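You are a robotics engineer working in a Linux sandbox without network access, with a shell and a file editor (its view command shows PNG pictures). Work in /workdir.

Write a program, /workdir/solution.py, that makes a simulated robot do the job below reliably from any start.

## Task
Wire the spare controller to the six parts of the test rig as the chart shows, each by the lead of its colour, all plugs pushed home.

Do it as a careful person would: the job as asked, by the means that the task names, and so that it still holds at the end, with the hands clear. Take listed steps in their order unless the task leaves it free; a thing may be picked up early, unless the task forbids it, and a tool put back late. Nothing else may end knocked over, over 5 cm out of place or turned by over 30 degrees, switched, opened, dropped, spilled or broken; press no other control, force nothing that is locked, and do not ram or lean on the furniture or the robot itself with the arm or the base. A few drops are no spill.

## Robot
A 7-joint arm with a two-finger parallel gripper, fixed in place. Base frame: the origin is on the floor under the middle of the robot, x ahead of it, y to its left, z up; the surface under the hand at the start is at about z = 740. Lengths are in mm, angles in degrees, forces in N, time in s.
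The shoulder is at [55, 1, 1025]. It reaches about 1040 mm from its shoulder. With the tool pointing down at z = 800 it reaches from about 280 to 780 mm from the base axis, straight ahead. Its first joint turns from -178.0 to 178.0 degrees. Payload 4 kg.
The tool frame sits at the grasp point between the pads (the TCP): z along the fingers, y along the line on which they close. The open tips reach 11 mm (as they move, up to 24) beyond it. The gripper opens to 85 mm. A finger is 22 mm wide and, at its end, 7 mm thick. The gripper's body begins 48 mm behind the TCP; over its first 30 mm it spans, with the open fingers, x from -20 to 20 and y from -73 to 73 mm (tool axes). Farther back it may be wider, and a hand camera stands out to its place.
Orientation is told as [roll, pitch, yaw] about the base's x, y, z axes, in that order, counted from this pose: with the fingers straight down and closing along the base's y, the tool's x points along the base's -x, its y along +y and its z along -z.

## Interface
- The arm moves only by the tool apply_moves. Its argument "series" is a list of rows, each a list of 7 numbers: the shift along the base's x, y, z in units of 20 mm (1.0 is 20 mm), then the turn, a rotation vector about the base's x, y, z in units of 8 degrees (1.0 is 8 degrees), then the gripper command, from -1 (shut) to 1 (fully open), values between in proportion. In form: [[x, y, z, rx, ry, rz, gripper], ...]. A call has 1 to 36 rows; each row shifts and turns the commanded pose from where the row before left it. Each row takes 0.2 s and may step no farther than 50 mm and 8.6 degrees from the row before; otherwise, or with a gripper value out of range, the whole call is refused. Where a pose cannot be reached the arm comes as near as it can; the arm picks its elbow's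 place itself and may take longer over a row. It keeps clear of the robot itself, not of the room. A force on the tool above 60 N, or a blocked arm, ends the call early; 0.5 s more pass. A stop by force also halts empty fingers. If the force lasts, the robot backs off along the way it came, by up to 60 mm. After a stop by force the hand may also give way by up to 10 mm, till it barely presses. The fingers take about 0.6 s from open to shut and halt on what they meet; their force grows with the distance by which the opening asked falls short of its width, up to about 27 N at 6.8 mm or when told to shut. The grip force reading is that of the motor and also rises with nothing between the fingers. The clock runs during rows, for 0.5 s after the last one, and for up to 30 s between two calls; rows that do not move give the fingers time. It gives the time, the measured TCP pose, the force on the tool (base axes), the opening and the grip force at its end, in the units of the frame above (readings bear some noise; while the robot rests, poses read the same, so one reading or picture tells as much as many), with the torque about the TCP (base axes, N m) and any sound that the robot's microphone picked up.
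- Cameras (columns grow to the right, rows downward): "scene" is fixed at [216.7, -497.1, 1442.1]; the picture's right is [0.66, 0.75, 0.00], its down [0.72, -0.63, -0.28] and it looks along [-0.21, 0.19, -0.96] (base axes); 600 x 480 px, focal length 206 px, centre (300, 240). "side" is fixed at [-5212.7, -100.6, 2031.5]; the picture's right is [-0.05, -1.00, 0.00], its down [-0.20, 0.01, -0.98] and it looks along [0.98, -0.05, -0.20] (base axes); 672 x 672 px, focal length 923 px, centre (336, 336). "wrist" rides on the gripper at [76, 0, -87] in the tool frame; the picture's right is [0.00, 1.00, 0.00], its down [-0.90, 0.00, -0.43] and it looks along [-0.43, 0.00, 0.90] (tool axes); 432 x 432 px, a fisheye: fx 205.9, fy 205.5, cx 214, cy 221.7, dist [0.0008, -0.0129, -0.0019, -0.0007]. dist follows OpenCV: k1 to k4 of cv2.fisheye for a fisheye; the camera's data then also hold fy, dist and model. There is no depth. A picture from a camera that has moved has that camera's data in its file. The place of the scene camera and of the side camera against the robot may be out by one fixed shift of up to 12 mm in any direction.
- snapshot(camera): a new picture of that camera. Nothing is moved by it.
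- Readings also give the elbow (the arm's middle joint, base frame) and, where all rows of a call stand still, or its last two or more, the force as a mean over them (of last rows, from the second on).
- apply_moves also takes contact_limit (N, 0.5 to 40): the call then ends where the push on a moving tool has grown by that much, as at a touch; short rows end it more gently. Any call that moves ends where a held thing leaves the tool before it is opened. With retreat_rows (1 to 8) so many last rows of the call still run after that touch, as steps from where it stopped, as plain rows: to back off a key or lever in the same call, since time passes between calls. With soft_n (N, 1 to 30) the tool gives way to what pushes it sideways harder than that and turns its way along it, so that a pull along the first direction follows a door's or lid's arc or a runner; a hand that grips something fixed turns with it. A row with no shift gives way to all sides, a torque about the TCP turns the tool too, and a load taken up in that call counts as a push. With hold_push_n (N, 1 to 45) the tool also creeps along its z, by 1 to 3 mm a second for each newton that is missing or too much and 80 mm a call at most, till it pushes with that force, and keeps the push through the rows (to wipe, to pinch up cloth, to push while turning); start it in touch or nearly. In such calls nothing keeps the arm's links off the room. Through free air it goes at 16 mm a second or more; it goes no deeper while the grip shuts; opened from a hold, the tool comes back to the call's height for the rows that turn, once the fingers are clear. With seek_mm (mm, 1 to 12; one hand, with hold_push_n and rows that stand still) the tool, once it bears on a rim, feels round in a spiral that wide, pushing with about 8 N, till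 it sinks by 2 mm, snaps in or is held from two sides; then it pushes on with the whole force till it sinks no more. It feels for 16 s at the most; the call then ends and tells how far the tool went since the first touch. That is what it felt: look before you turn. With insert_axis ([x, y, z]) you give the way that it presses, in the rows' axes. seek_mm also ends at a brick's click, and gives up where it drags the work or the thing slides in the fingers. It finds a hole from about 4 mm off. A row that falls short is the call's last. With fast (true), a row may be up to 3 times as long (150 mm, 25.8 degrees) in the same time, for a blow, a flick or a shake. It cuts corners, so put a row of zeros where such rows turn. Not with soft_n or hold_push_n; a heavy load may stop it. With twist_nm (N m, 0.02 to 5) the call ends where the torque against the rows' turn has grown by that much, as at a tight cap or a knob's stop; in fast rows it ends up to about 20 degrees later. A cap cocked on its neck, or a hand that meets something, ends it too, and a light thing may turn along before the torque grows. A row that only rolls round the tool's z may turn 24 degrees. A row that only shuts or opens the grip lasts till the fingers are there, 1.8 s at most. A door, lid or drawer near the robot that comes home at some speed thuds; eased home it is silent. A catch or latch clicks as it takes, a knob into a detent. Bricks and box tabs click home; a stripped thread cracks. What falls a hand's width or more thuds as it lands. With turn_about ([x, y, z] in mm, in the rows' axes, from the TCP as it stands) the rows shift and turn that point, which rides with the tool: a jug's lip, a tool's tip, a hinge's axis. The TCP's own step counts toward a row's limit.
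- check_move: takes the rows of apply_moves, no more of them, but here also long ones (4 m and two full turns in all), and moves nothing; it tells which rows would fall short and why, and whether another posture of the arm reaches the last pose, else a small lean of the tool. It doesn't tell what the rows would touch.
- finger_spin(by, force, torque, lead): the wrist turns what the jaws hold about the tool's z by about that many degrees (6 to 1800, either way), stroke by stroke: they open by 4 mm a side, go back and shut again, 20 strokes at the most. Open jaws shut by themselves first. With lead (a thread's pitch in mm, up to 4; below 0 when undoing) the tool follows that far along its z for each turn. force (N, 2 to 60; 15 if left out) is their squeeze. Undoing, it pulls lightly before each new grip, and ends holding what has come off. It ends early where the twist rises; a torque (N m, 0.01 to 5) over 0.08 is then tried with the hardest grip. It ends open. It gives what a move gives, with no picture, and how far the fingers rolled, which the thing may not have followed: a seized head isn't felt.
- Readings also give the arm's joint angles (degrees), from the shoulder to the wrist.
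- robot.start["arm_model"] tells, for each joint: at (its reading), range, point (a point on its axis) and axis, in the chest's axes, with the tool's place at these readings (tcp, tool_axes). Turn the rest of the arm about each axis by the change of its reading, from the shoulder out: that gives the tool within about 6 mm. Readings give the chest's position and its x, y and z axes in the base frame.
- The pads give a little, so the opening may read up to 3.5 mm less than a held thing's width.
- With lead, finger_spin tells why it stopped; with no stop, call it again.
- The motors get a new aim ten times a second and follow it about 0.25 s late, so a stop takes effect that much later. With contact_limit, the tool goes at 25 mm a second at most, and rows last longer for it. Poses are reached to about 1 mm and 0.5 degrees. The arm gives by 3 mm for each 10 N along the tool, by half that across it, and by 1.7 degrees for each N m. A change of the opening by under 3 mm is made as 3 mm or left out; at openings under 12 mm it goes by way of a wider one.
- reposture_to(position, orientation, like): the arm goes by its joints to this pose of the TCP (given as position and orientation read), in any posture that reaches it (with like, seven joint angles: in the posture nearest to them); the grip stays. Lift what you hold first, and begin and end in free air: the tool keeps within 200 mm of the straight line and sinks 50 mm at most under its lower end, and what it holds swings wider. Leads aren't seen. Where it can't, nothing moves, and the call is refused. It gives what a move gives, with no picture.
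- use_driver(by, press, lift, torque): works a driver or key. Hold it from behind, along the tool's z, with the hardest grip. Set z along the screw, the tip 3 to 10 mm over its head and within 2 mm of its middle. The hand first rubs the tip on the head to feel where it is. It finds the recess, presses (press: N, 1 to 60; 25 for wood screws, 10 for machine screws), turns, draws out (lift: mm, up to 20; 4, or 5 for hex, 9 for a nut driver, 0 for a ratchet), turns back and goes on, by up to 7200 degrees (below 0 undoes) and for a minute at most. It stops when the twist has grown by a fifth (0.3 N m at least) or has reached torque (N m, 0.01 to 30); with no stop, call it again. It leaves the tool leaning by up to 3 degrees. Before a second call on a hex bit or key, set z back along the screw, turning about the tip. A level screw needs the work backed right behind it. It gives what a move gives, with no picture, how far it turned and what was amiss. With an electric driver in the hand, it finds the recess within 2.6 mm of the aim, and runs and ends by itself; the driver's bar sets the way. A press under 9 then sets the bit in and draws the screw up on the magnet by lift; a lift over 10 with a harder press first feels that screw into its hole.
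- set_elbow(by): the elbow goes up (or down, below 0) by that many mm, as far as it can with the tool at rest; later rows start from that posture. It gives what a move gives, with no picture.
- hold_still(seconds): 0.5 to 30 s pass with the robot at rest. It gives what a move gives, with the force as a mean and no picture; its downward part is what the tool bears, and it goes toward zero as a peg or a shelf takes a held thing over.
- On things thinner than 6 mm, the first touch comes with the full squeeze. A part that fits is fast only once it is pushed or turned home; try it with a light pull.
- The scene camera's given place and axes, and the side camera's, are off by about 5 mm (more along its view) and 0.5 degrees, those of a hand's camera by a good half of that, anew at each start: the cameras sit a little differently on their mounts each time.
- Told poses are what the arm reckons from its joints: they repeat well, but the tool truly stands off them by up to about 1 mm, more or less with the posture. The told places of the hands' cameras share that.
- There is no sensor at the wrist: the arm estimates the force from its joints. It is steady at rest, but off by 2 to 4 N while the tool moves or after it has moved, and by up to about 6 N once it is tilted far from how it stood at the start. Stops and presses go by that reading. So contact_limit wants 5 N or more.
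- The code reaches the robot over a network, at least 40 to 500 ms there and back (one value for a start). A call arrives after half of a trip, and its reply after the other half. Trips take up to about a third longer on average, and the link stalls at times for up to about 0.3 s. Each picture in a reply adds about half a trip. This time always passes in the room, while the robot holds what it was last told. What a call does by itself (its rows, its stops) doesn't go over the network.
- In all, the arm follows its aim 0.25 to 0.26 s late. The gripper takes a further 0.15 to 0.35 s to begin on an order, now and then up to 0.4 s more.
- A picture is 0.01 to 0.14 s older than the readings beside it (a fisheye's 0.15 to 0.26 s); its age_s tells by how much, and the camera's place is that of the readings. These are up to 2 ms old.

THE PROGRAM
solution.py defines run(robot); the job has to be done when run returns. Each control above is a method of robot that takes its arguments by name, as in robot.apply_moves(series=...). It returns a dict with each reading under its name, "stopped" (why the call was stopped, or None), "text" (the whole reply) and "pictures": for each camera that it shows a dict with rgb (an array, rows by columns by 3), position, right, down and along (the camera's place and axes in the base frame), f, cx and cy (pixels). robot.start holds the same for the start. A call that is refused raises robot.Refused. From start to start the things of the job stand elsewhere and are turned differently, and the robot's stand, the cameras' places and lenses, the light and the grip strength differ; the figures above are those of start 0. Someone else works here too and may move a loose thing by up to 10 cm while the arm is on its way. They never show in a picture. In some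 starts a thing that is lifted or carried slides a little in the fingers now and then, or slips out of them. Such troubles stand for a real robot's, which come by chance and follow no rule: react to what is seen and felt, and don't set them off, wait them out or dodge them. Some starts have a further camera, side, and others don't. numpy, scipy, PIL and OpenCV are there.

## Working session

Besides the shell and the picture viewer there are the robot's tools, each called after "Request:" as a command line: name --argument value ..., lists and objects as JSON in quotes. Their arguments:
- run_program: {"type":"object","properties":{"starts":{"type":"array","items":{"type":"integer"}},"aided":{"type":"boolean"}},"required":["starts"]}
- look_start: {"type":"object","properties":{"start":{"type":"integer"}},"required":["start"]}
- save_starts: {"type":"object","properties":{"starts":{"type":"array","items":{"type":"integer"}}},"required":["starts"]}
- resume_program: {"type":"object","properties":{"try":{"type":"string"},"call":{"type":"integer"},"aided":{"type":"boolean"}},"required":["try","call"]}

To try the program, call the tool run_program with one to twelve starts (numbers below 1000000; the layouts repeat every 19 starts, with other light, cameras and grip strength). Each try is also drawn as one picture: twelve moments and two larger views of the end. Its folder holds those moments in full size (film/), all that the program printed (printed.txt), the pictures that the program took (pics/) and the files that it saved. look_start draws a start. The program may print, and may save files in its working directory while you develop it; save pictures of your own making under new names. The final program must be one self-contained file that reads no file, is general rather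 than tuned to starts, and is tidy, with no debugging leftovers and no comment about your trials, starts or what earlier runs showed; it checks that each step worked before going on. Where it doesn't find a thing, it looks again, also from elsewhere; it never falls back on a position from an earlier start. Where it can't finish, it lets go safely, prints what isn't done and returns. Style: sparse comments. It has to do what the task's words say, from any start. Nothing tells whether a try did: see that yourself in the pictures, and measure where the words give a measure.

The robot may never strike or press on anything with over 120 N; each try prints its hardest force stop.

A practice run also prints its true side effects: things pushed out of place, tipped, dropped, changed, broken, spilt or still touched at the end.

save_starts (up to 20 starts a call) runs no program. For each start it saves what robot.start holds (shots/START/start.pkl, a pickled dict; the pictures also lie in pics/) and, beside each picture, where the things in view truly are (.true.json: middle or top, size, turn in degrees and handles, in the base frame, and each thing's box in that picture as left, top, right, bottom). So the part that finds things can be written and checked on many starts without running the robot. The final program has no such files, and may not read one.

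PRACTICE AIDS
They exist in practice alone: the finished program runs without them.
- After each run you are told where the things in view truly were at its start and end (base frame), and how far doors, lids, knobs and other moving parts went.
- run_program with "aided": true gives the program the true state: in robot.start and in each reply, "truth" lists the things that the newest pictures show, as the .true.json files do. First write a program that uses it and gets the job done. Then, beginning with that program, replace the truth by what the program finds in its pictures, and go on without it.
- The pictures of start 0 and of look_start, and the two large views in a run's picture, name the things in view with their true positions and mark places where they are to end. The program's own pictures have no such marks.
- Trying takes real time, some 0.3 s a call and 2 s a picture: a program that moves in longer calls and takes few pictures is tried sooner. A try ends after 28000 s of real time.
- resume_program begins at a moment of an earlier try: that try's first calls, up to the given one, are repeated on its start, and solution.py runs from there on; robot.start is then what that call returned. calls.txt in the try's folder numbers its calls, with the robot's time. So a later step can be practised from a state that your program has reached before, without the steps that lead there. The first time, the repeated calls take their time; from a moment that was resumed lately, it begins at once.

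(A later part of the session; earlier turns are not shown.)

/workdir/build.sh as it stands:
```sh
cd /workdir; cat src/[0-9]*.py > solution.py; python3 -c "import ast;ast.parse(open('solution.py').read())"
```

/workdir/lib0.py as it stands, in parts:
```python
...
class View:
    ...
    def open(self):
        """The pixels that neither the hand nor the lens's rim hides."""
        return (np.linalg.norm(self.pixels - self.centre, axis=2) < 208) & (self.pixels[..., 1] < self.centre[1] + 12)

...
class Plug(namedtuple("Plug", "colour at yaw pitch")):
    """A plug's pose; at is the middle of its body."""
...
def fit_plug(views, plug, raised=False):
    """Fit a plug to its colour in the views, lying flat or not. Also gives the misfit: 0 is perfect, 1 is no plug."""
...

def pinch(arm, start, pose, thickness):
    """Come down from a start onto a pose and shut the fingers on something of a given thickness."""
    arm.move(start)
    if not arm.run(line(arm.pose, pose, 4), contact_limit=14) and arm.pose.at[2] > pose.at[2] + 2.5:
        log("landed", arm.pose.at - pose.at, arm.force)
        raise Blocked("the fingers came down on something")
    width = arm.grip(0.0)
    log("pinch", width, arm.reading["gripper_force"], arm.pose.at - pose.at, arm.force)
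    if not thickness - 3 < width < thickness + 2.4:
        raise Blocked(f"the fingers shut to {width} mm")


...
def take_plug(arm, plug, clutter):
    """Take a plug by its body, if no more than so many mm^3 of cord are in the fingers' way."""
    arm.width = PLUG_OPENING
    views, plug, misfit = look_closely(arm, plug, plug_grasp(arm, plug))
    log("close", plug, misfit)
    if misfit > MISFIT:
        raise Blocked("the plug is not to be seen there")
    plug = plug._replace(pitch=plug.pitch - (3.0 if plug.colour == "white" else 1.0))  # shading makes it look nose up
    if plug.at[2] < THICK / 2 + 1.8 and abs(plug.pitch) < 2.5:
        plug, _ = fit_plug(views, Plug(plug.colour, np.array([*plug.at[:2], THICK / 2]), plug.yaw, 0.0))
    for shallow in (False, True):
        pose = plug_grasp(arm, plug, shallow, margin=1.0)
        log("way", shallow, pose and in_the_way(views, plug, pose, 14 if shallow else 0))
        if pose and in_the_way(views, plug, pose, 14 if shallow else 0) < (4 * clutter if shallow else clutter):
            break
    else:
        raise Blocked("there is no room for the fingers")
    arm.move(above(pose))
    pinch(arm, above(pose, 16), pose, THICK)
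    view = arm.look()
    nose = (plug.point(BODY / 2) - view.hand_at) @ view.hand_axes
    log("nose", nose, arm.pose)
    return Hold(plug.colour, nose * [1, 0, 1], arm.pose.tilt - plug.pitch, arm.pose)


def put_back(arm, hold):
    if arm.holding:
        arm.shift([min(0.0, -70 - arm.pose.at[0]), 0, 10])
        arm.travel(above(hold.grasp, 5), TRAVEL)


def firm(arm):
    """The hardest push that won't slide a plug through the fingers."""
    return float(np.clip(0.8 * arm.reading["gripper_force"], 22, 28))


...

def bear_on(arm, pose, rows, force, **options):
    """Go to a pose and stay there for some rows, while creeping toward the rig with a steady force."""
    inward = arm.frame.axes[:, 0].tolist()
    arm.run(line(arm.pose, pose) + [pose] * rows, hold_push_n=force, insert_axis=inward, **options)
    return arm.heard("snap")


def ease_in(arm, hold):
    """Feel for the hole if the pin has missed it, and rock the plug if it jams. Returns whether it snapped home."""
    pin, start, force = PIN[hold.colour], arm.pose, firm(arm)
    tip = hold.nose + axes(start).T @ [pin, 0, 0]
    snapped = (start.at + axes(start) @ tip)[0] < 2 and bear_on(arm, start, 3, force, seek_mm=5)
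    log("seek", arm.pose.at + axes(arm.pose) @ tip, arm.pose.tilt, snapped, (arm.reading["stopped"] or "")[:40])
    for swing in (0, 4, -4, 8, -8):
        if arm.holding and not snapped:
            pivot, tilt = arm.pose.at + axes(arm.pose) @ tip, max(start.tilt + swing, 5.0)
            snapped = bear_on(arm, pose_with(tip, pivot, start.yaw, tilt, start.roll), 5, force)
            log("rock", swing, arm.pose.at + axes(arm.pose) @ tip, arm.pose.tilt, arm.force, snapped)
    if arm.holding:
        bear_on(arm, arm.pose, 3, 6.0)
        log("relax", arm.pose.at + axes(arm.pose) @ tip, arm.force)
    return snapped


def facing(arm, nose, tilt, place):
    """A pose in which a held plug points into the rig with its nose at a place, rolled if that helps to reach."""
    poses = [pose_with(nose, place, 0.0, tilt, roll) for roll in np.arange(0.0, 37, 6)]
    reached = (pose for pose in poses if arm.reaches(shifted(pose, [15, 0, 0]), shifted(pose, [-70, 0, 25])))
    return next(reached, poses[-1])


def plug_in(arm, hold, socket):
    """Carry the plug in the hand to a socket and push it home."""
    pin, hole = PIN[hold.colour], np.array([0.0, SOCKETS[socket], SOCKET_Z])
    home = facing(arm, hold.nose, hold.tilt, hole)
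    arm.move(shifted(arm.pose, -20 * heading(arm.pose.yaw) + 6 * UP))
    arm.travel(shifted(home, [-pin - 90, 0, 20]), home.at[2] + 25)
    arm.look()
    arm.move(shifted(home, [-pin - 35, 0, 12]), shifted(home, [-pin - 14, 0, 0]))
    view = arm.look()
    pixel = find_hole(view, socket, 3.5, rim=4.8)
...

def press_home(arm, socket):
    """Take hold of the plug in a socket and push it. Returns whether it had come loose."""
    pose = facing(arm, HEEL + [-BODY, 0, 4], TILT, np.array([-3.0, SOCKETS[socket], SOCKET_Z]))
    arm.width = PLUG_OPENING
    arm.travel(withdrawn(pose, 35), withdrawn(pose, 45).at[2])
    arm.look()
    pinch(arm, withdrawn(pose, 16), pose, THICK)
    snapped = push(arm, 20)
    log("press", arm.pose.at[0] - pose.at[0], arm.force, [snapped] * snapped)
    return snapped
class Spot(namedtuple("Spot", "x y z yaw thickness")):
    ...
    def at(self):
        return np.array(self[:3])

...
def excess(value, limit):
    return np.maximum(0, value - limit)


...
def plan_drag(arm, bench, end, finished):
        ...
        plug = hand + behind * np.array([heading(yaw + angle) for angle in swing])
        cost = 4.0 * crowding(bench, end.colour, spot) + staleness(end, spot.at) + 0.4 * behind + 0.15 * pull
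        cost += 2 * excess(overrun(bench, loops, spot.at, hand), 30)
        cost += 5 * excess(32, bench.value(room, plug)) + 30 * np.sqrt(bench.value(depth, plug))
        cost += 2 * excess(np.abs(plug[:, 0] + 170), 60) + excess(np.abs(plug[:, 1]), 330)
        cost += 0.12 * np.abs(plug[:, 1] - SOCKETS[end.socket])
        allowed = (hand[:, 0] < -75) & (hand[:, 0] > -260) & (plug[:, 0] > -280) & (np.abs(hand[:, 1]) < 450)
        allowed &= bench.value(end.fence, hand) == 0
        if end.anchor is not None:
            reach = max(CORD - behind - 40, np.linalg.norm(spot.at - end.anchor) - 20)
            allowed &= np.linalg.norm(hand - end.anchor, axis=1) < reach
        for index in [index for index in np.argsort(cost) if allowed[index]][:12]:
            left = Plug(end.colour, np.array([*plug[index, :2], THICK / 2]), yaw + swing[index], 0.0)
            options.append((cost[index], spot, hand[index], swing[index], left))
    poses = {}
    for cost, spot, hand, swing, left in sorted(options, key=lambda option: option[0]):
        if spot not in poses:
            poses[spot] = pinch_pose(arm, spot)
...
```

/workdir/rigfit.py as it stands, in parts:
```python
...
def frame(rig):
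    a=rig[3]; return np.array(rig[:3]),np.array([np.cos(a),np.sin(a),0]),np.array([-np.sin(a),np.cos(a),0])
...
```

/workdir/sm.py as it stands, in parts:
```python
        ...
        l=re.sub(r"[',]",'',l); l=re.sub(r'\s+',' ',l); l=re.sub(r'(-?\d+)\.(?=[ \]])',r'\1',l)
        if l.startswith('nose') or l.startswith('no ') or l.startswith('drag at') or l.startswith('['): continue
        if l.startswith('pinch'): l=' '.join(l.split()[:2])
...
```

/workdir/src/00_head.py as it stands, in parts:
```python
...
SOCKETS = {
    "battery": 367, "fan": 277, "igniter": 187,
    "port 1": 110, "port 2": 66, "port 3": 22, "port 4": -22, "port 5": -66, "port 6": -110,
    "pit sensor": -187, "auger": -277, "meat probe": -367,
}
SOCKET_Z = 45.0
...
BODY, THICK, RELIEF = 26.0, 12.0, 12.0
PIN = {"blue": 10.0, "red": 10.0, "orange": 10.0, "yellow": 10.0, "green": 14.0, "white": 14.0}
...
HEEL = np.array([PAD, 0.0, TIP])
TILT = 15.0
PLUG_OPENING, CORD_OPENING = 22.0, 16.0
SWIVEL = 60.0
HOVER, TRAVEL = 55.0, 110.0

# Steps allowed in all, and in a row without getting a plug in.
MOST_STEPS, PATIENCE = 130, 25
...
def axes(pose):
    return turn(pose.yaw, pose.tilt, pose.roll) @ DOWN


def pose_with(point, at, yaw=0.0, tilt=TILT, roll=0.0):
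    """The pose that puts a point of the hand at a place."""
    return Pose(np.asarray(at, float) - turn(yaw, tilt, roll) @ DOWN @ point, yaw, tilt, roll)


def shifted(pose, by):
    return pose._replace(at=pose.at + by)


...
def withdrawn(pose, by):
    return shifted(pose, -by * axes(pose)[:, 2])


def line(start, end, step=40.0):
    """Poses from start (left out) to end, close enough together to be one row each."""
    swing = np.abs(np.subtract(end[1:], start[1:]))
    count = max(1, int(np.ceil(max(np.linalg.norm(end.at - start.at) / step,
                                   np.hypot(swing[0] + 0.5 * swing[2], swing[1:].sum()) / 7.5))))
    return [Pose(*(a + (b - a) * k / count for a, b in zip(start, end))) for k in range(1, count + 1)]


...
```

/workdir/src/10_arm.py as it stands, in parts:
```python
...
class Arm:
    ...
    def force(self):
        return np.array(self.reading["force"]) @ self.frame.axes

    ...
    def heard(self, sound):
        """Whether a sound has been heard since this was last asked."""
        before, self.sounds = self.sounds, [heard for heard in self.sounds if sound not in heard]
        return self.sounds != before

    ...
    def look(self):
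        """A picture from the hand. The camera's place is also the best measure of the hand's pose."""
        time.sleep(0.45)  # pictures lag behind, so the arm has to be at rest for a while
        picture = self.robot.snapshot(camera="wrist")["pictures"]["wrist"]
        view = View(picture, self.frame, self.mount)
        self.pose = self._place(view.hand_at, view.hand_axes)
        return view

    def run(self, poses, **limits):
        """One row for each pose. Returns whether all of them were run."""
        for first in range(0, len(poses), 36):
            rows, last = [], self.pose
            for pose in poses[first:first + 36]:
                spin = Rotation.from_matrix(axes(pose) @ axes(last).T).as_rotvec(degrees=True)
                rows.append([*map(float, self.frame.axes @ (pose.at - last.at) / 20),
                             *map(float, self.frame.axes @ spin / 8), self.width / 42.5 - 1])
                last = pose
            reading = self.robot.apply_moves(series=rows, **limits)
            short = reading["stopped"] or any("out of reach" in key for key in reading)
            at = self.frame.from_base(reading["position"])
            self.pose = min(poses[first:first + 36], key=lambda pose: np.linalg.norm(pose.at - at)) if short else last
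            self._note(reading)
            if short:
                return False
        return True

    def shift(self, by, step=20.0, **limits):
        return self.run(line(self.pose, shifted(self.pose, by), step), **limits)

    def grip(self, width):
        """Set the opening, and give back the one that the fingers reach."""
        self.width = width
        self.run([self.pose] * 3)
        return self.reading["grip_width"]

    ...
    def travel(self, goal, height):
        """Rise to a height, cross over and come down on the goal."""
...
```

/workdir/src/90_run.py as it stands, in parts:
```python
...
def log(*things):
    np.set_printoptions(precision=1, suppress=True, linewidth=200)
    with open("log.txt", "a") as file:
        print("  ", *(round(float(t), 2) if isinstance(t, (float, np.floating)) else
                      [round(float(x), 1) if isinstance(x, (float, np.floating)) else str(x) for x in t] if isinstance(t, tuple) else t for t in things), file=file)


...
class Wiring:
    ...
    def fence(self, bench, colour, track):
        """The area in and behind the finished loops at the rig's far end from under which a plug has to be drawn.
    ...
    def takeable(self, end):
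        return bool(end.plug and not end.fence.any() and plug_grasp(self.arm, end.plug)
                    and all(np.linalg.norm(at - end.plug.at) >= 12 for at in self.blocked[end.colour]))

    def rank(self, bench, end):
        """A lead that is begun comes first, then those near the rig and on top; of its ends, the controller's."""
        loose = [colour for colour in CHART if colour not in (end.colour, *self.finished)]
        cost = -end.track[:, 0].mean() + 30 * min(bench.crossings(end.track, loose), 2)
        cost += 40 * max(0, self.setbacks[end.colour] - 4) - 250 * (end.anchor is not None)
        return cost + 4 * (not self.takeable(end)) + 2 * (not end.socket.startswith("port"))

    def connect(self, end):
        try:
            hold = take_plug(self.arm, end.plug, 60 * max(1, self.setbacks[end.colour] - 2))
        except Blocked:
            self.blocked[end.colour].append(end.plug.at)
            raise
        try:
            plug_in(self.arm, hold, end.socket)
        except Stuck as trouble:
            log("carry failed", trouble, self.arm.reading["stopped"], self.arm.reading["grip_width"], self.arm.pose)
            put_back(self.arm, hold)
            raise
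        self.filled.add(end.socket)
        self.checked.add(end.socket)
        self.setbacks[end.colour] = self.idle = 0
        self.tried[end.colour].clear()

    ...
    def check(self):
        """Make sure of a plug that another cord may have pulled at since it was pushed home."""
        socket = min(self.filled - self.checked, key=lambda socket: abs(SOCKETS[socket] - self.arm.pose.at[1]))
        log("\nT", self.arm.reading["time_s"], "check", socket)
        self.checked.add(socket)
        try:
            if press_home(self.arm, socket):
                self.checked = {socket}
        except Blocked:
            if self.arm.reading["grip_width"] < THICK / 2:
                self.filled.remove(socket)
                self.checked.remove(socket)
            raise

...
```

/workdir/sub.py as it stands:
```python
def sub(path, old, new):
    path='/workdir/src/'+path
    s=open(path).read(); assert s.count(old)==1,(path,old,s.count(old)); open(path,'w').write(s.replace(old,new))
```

View /workdir/v/a.png

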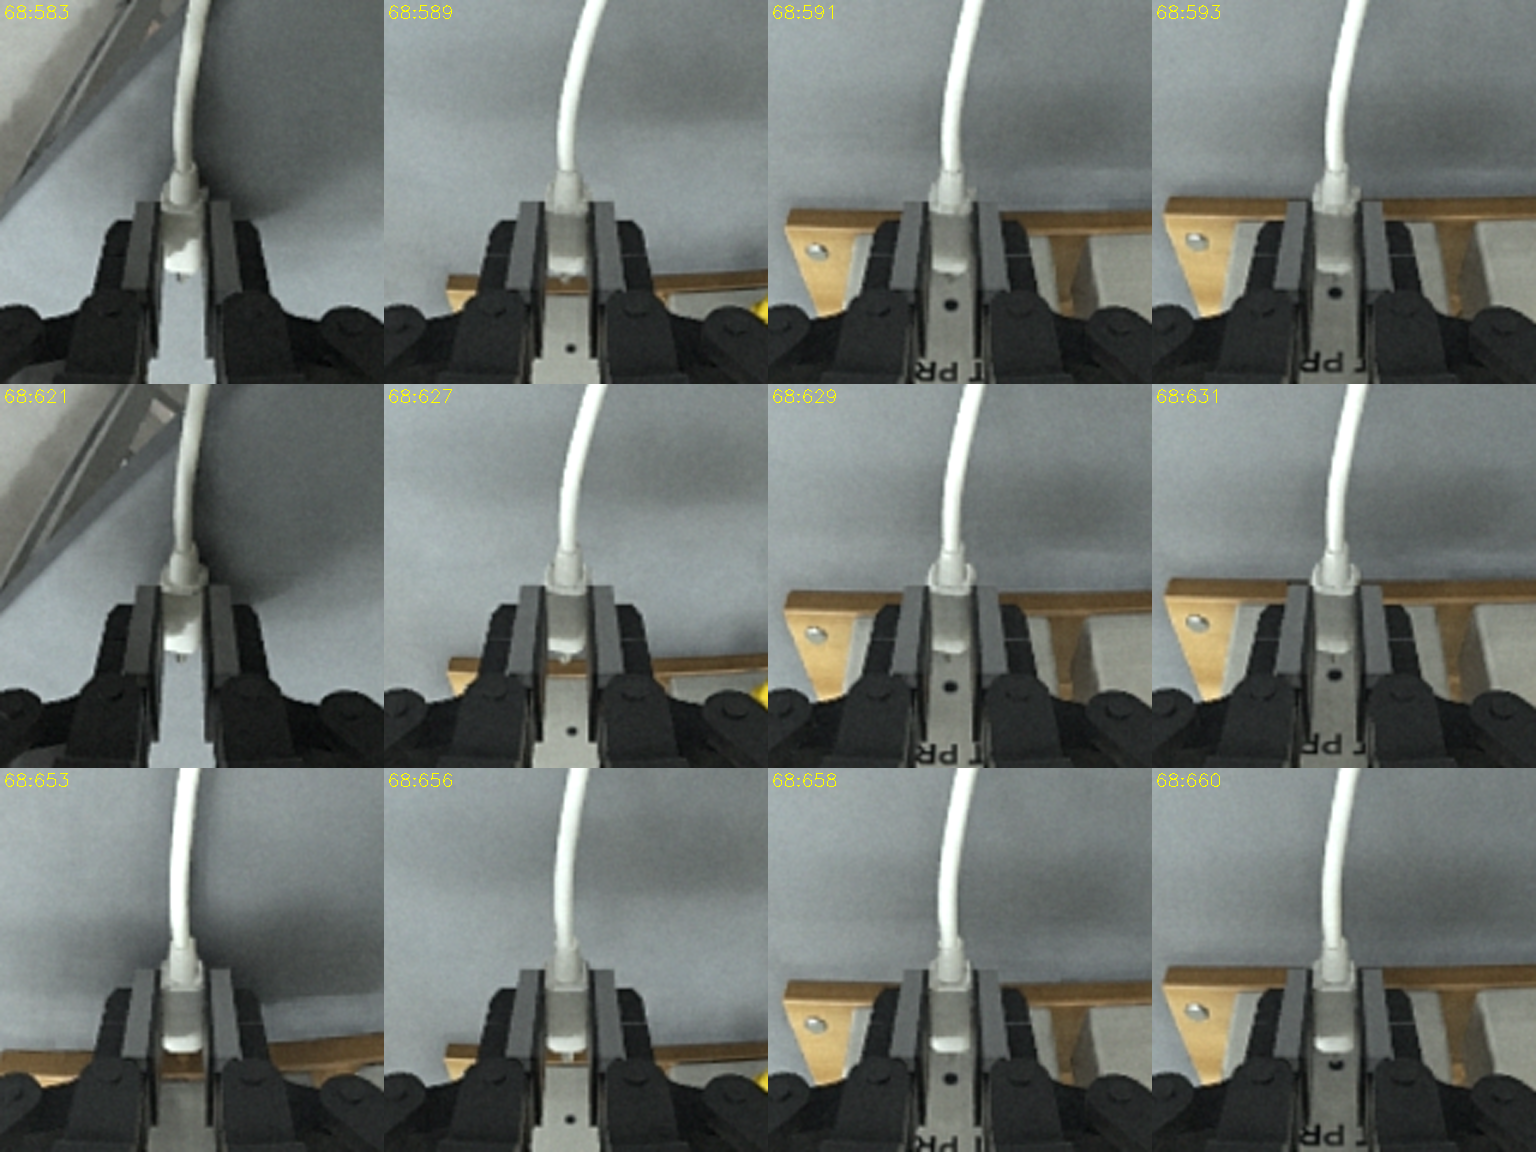

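```bash
cd /workdir && awk '$2>985' runs/026_start68/calls.txt | awk '{printf "%s:%.1f:%s ", $1,$2-p,substr($4,1,1); p=$2}'; echo; python3 sm.py runs/026_start68 0 860 | cut -c1-250 | grep -v "True$"; python3 - <<'E'
import re,glob
import numpy as np
for d in sorted(glob.glob('/workdir/runs/02[146]_*')):
    t=open(d+'/log.txt').read()
    g=np.median([float(x) for x in re.findall(r'pinch 1[12]\.\d (\S+)',t)])
    P=re.findall(r'press (\S+) \[\s*(\S+)',t)
    print(d[-11:],g,'press',np.round(np.median([float(a) for a,b in P]),1),'unstopped',sum(float(b)<-12 for a,b in P))
E
```

```text
607:986.4:a 608:1.6:a 609:1.0:a 610:1.5:a 611:0.5:s 612:1.0:a 613:1.6:a 614:1.5:a 615:2.9:a 616:1.5:a 617:1.0:a 618:1.6:a 619:0.5:s 620:0.8:a 621:1.7:a 622:1.6:a 623:2.6:a 624:1.9:a 625:1.0:a 626:1.2:a 627:0.5:s 628:0.8:a 629:1.4:a 630:1.6:a 631:2.5:a 632:2.2:a 633:1.0:a 634:1.4:a 635:0.5:s 636:1.0:a 637:1.5:a 638:1.6:a 639:2.6:a 640:2.0:a 641:0.9:a 642:1.6:a 643:0.5:s 644:0.8:a 645:1.6:a 646:1.5:a 647:2.6:a 648:2.0:a 649:1.0:a 650:1.3:a 651:0.5:s 652:0.9:a 653:1.5:a 654:1.6:a 655:2.6:a 656:2.0:a 657:0.9:a 658:1.4:a 659:0.6:s 660:0.8:a 661:1.4:a 662:1.9:a 663:2.6:a 664:2.0:a 665:1.0:a 666:1.3:a 667:0.5:s 668:0.9:a 669:1.5:a 670:1.4:a 671:2.6:a 672:2.4:a 673:1.0:a 674:1.3:a 675:0.6:s 676:0.8:a 677:1.5:a 678:1.6:a 679:2.6:a 680:2.4:a 681:1.7:a 682:1.4:a 683:0.5:s 684:1.6:a 685:1.4:a 686:1.7:a 687:2.6:a 688:2.4:a 689:1.0:a 690:1.4:a 691:0.5:s 692:0.8:a 693:1.7:a 694:1.6:a 695:2.5:a 696:2.4:a 697:1.1:a 698:2.0:a 
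rig [630.5 239.9 740. ] 0.1 mount [ 2.2 -0.9 -0.9 -0.   0.1 -0.1] [12, 11, 8, 8] shoulder [-572. -237.  285.]
#1 86.9 orange port 3 [orange [ -34.7 -197.7 6 ] -98.2 0.0] False | drag 150 at(-58.5 -52.6 2 -56.3 4 ) roll-8.0 to(-142.5 106.6 29.3) yaw 123.7>134.0 | pinch 1.9
#3 171.0 green port 5 [green [-128.6 237.2 6 ] 92.7 0.0] True | close [-129.4 237.2 7.1] 93.0 2.3] 0.0 | way False 3160 | way True 3280 | TROUBLE Blocked(there is no room for the fingers) None []
#5 238.7 green port 5 [green [-129.6 261.9 6 ] 100.4 0.0] True | close [-129.9 261.7 7.1] 100.7 1.5] 0.0 | way False 1600 | way True 1312 | TROUBLE Blocked(there is no room for the fingers) None []
#6 264.2 green port 5 [green [-129.2 261.8 6 ] 100.7 0.0] False | drag 68 at(-118.7 197.9 2 95.9 4 ) roll0.0 to(-106.8 118.8 29.3) yaw 95.9>95.9 | pinch 3.0
#7 298.2 green port 5 [green [-97.8 213.6 6 ] 71.9 0.0] True | close [-98.9 212.8 7 ] 72.4 1.7] 0.0 | way False 2800 | way True 2920 | TROUBLE Blocked(there is no room for the fingers) None []
#8 328.6 green port 5 [green [-98.2 213.6 6 ] 71.6 0.0] False | drag 86 at(-126.9 121.8 2 76.4 4 ) roll0.0 to(-144.4 64.5 29.3) yaw 76.4>76.4 | pinch 3.0
#10 399.1 blue fan [blue [-167.6 235.3 6 ] 90.7 0.0] True | close [-168.1 235.7 7.1] 91.2 1.5] 0.0 | way False 448 | way True 304 | TROUBLE Blocked(there is no room for the fingers) None []
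#11 425.8 blue port 1 [blue [-162 -315.9 6 ] -88.2 0.0] False fenced | drag 500 at(-171.5 9.3 2 -90.8 4 ) roll0.0 to(-130 184.4 29.3) yaw -90.8>-97.1 | pinch 3.0
#12 464.3 blue fan [blue [-169.4 403.8 6 ] 108.9 0.0] True | close [-169.4 402.9 7.4] 108.6 0.3] 0.0 | way False 2792 | way True None | TROUBLE Blocked(there is no room for the fingers) None []
#13 489.5 blue port 1 [blue [-134.6 -144.5 6 ] -86.2 0.0] False fenced | drag 149 at(-138.8 24.2 2 -90.5 4 ) roll0.0 to(-95 198.8 29.3) yaw -90.5>-100.3 | pinch 3.0
#15 575.5 blue fan [blue [-199.5 569.3 6 ] 121.1 0.0] False | drag 197 at(-140.3 352.3 2 80.9 4 ) roll-8.0 to(-94.7 157.6 29.3) yaw 80.9>80.9 | pinch 1.1
021_start20 40.8 press 0.4 unstopped 0
021_start21 28.8 press 1.4 unstopped 0
021_start24 24.9 press 3.7 unstopped 2
021_start27 36.8 press 0.8 unstopped 0
021_start28 24.8 press 2.4 unstopped 0
021_start29 25.7 press 1.9 unstopped 0
021_start30 27.7 press 5.0 unstopped 0
021_start31 23.85 press 4.6 unstopped 0
021_start32 44.9 press -0.1 unstopped 0
021_start33 40.9 press 0.2 unstopped 0
021_start34 41.75 press 0.6 unstopped 0
021_start35 38.8 press 0.4 unstopped 0
024_start38 23.8 press 2.1 unstopped 0
024_start39 30.8 press 7.4 unstopped 3
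024_start40 26.7 press 1.6 unstopped 0
024_start41 27.8 press 4.3 unstopped 0
024_start43 33.9 press 6.8 unstopped 9
024_start45 43.8 press 1.2 unstopped 2
024_start47 40.8 press 1.1 unstopped 2
024_start50 26.8 press 5.1 unstopped 0
024_start52 41.7 press 1.2 unstopped 0
024_start53 28.8 press 1.3 unstopped 0
024_start55 28.8 press 4.1 unstopped 1
024_start56 41.75 press 4.9 unstopped 1
026_start58 29.7 press 4.9 unstopped 1
026_start59 33.8 press 5.8 unstopped 3
026_start61 44.9 press 2.6 unstopped 3
026_start63 44.8 press 1.0 unstopped 1
026_start65 26.8 press 0.8 unstopped 0
026_start67 30.7 press 3.4 unstopped 0
026_start68 37.8 press 6.3 unstopped 10
026_start70 27.9 press 0.2 unstopped 0
026_start72 27.8 press 5.7 unstopped 0
026_start73 37.8 press 1.3 unstopped 2
026_start74 25.85 press 3.5 unstopped 0
026_start93 21.7 press 3.6 unstopped 0
```

```bash
cd /workdir && python3 - <<'E'
from sub import sub
s=open('src/50_hand.py').read()
a=s.index('def firm(arm):'); b=s.index('def facing(')
s=s[:a]+'''def bear_on(arm, pose, rows, force, **options):
    """Go to a pose and stay there for some rows, while creeping toward the rig with a steady force."""
    inward = arm.frame.axes[:, 0].tolist()
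    arm.run(line(arm.pose, pose) + [pose] * rows, hold_push_n=force, insert_axis=inward, **options)


def ease_off(arm):
    bear_on(arm, arm.pose, 4, 6.0)
    log("relax", arm.pose.at, arm.force)


def push(arm, far):
    """Push toward the rig. Returns whether a plug was heard to snap home."""
    arm.heard("snap")
    if arm.shift([far, 0, 0], step=2, contact_limit=PUSH):
        ease_off(arm)
    return arm.heard("snap")


def work_in(arm, hold):
    """Feel for the hole if the pin has missed it, and rock the plug if it jams. Returns whether it snapped home."""
    pin, start = PIN[hold.colour], arm.pose
    tip = hold.nose + axes(start).T @ [pin, 0, 0]
    if place_of(tip, start)[0] < 2:
        bear_on(arm, start, 3, PUSH, seek_mm=5)
        log("seek", place_of(tip, arm.pose), arm.pose.tilt, arm.sounds, (arm.reading["stopped"] or "")[:40])
    snapped = arm.heard("snap")
    for swing in (0, 4, -4, 8, -8):
        if snapped or not arm.holding or place_of(tip, arm.pose)[0] > pin + 2:
            break
        tilt = max(start.tilt + swing, 5.0)
        bear_on(arm, pose_with(tip, place_of(tip, arm.pose), start.yaw, tilt, start.roll), 5, PUSH)
        snapped = arm.heard("snap")
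        log("rock", swing, place_of(tip, arm.pose), arm.pose.tilt, arm.force, snapped)
    if arm.force[0] < -10:
        ease_off(arm)
    return snapped


'''+s[b:]
a=s.index('def press_home(')
s=s[:a]+'''def press_home(arm, socket, times):
    """Take hold of the plug in a socket and push it, so many times. Returns whether it had come loose."""
    pose = facing(arm, HEEL + [-BODY, 0, 4], TILT, np.array([-3.0, SOCKETS[socket], SOCKET_Z]))
    arm.width = PLUG_OPENING
    arm.travel(withdrawn(pose, 35), withdrawn(pose, 45).at[2])
    arm.look()
    for again in range(times):
        if again:
            arm.grip(PLUG_OPENING)
        pinch(arm, withdrawn(pose, 16), pose, THICK)
        if push(arm, 20):
            log("press", arm.pose.at[0] - pose.at[0], arm.force, ["snap"])
            return True
        log("press", arm.pose.at[0] - pose.at[0], arm.force, [])
    return False


'''
open('src/50_hand.py','w').write(s)
sub('50_hand.py','ease_in(arm, hold)','work_in(arm, hold)')
sub('00_head.py','''def shifted(pose, by):''','''def place_of(point, pose):
    return pose.at + axes(pose) @ point


def shifted(pose, by):''')
sub('00_head.py','''HOVER, TRAVEL = 55.0, 110.0
''','''HOVER, TRAVEL = 55.0, 110.0
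PUSH = 22.0  # any harder, and a plug slides through the fingers
''')
sub('50_hand.py','''    plug = plug._replace(pitch=plug.pitch - (3.0 if plug.colour == "white" else 1.0))  # shading makes it look nose up
    if plug.at[2] < THICK / 2 + 1.8 and abs(plug.pitch) < 2.5:
        plug, _ = fit_plug(views, Plug(plug.colour, np.array([*plug.at[:2], THICK / 2]), plug.yaw, 0.0))
''','''    plug = settled(views, plug)
    log("settled", plug)
''')
sub('50_hand.py','''def pinch(arm, start''','''def settled(views, plug):
    """A measured plug, laid flat or with one end on the bench where the measure allows that."""
    pitch = plug.pitch - (3.0 if plug.colour == "white" else 1.0)  # shading makes it look nose up
    plug = plug._replace(pitch=pitch if abs(pitch) > 2.5 else 0.0)
    height = THICK / 2 + BODY / 2 * abs(np.sin(np.radians(plug.pitch)))
    if plug.at[2] > height + 3:
        return plug
    return fit_plug(views, plug._replace(at=np.array([*plug.at[:2], height])))[0]


def pinch(arm, start''')
sub('60_drag.py','''        if end.anchor is not None:
            reach''','''        if end.anchor is None:
            other = end.track[-1] + hand - spot.at
            cost += 2 * excess(np.abs(other[:, 1]), 460) + 2 * excess(-other[:, 0], 270)
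        else:
            reach''')
sub('90_run.py','''        return cost + 4 * (not self.takeable(end)) + 2 * (not end.socket.startswith("port"))
''','''        return cost + 4 * (not self.takeable(end)) + 3 * end.fence.any() + 2 * (not end.socket.startswith("port"))
''')
sub('90_run.py','''        """A lead that is begun comes first, then those near the rig and on top; of its ends, the controller's."""
''','''        """A lead that is begun comes first, then those near the rig and on top; of its ends, the easier one."""
''')
sub('90_run.py','''            put_back(self.arm, hold)
            raise
''','''            if self.setbacks[end.colour] % 3 == 0:
                self.blocked[end.colour].append(end.plug.at)
            put_back(self.arm, hold)
            raise
''')
sub('90_run.py','''press_home(self.arm, socket):''','''press_home(self.arm, socket, 2 if self.alarmed else 1):''')
sub('10_arm.py','''            short = reading["stopped"] or''','''            log("STOP", reading["time_s"], reading["stopped"]) if reading["stopped"] and "as much as" not in reading["stopped"] else None
            short = reading["stopped"] or''')
t=open('sm.py').read()
t=t.replace("l.startswith('nose') or","l.startswith('nose') or l.startswith('settled') or")
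open('sm.py','w').write(t)
E
sh build.sh; cp solution.py lib0.py; python3 strip.py; awk 'length>120 {print FNR": "$0}' solution.py; sh build.sh;  python3 t20.py 026_start68:11 026_start68:13 026_start68:15 | cut -c1-300; sed -n '/^def plan_drag/,/^def recentre/p' src/60_drag.py
```

```text
026_start68:11 blue fan True False
1.2
026_start68:13 blue fan True False
1.1
026_start68:15 blue fan False False
    drag plan 198 [-140.  353.    2.   81.    4.] Pose(at=array([-144.,  353.,   26.]), yaw=np.float64(80.75009904373235), tilt=0.0, roll=-8.0) Pose(at=array([-95., 158.,  29.]), yaw=np.float64(80.75009904373235), tilt=0.0, roll=0.0) [-148.  385.    6.]
1.3
def plan_drag(arm, bench, end, finished):
    """Where to pinch a lead and where to pull it, so that its plug comes to lie free and within reach; or None."""
    loops = cv2.dilate(sum((bench.masks[colour] for colour in finished), 0 * bench.count), disc(5)) > 0
    room = ndimage.distance_transform_edt(~bench.others(end.colour))
    depth = ndimage.distance_transform_edt(cv2.dilate(end.fence, disc(41)))
    pull, bend = (values.ravel() for values in np.meshgrid(np.arange(60.0, 330, 20), np.arange(-90.0, 91, 15)))
    options = []
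    for spot, behind, yaw in lead_pinches(bench, end):
        swing = bend - 2 * np.degrees(np.arctan(np.tan(np.radians(bend / 2)) * np.exp(-pull / max(behind, 70))))
        hand = spot.at - pull[:, None] * np.array([heading(yaw + angle) for angle in bend])
        plug = hand + behind * np.array([heading(yaw + angle) for angle in swing])
        cost = 4.0 * crowding(bench, end.colour, spot) + staleness(end, spot.at) + 0.4 * behind + 0.15 * pull
        cost += 2 * excess(overrun(bench, loops, spot.at, hand), 30)
        cost += 5 * excess(32, bench.value(room, plug)) + 30 * np.sqrt(bench.value(depth, plug))
        cost += 2 * excess(np.abs(plug[:, 0] + 170), 60) + excess(np.abs(plug[:, 1]), 330)
        cost += 0.12 * np.abs(plug[:, 1] - SOCKETS[end.socket])
        allowed = (hand[:, 0] < -75) & (hand[:, 0] > -260) & (plug[:, 0] > -280) & (np.abs(hand[:, 1]) < 450)
        allowed &= bench.value(end.fence, hand) == 0
        if end.anchor is None:
            other = end.track[-1] + hand - spot.at
            cost += 2 * excess(np.abs(other[:, 1]), 460) + 2 * excess(-other[:, 0], 270)
        else:
            reach = max(CORD - behind - 40, np.linalg.norm(spot.at - end.anchor) - 20)
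            allowed &= np.linalg.norm(hand - end.anchor, axis=1) < reach
        for index in [index for index in np.argsort(cost) if allowed[index]][:12]:
            left = Plug(end.colour, np.array([*plug[index, :2], THICK / 2]), yaw + swing[index], 0.0)
            options.append((cost[index], spot, hand[index], swing[index], left))
    poses = {}
    for cost, spot, hand, swing, left in sorted(options, key=lambda option: option[0]):
        if spot not in poses:
            poses[spot] = pinch_pose(arm, spot)
        if poses[spot] and plug_grasp(arm, left):
            goal = Pose(np.array([*hand[:2], TIP + 5]), poses[spot].yaw + swing, 0.0, 0.0)
            if arm.fits(goal):
                log("drag plan", round(cost), np.array(spot), poses[spot], goal, left.at)
                return spot, poses[spot], goal
    return None


def recentre(view, colour, at, yaw):
```

View /workdir/v/a.png

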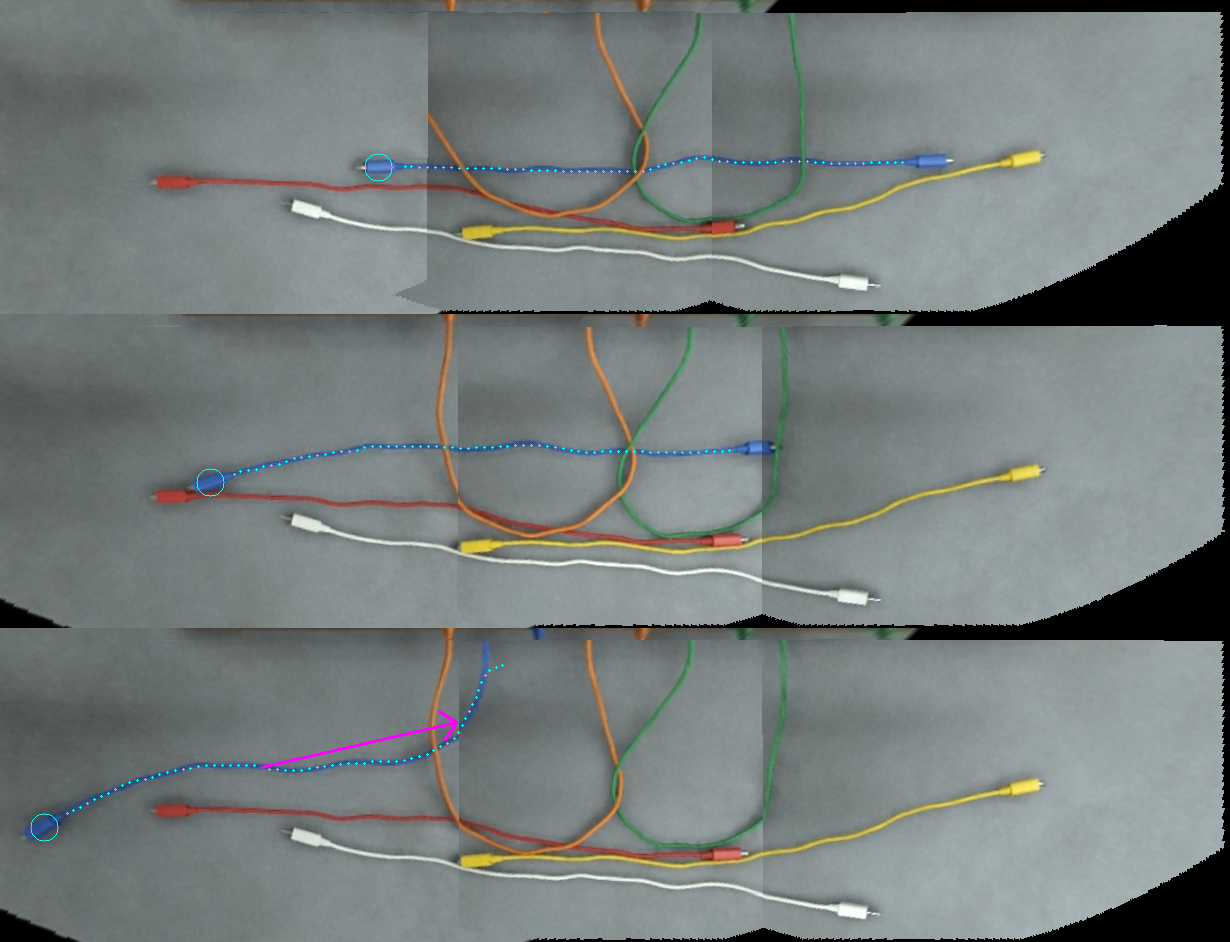

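```bash
cd /workdir && sh build.sh; cp solution.py bak/sol_027.py
```

```text
(no output)
```

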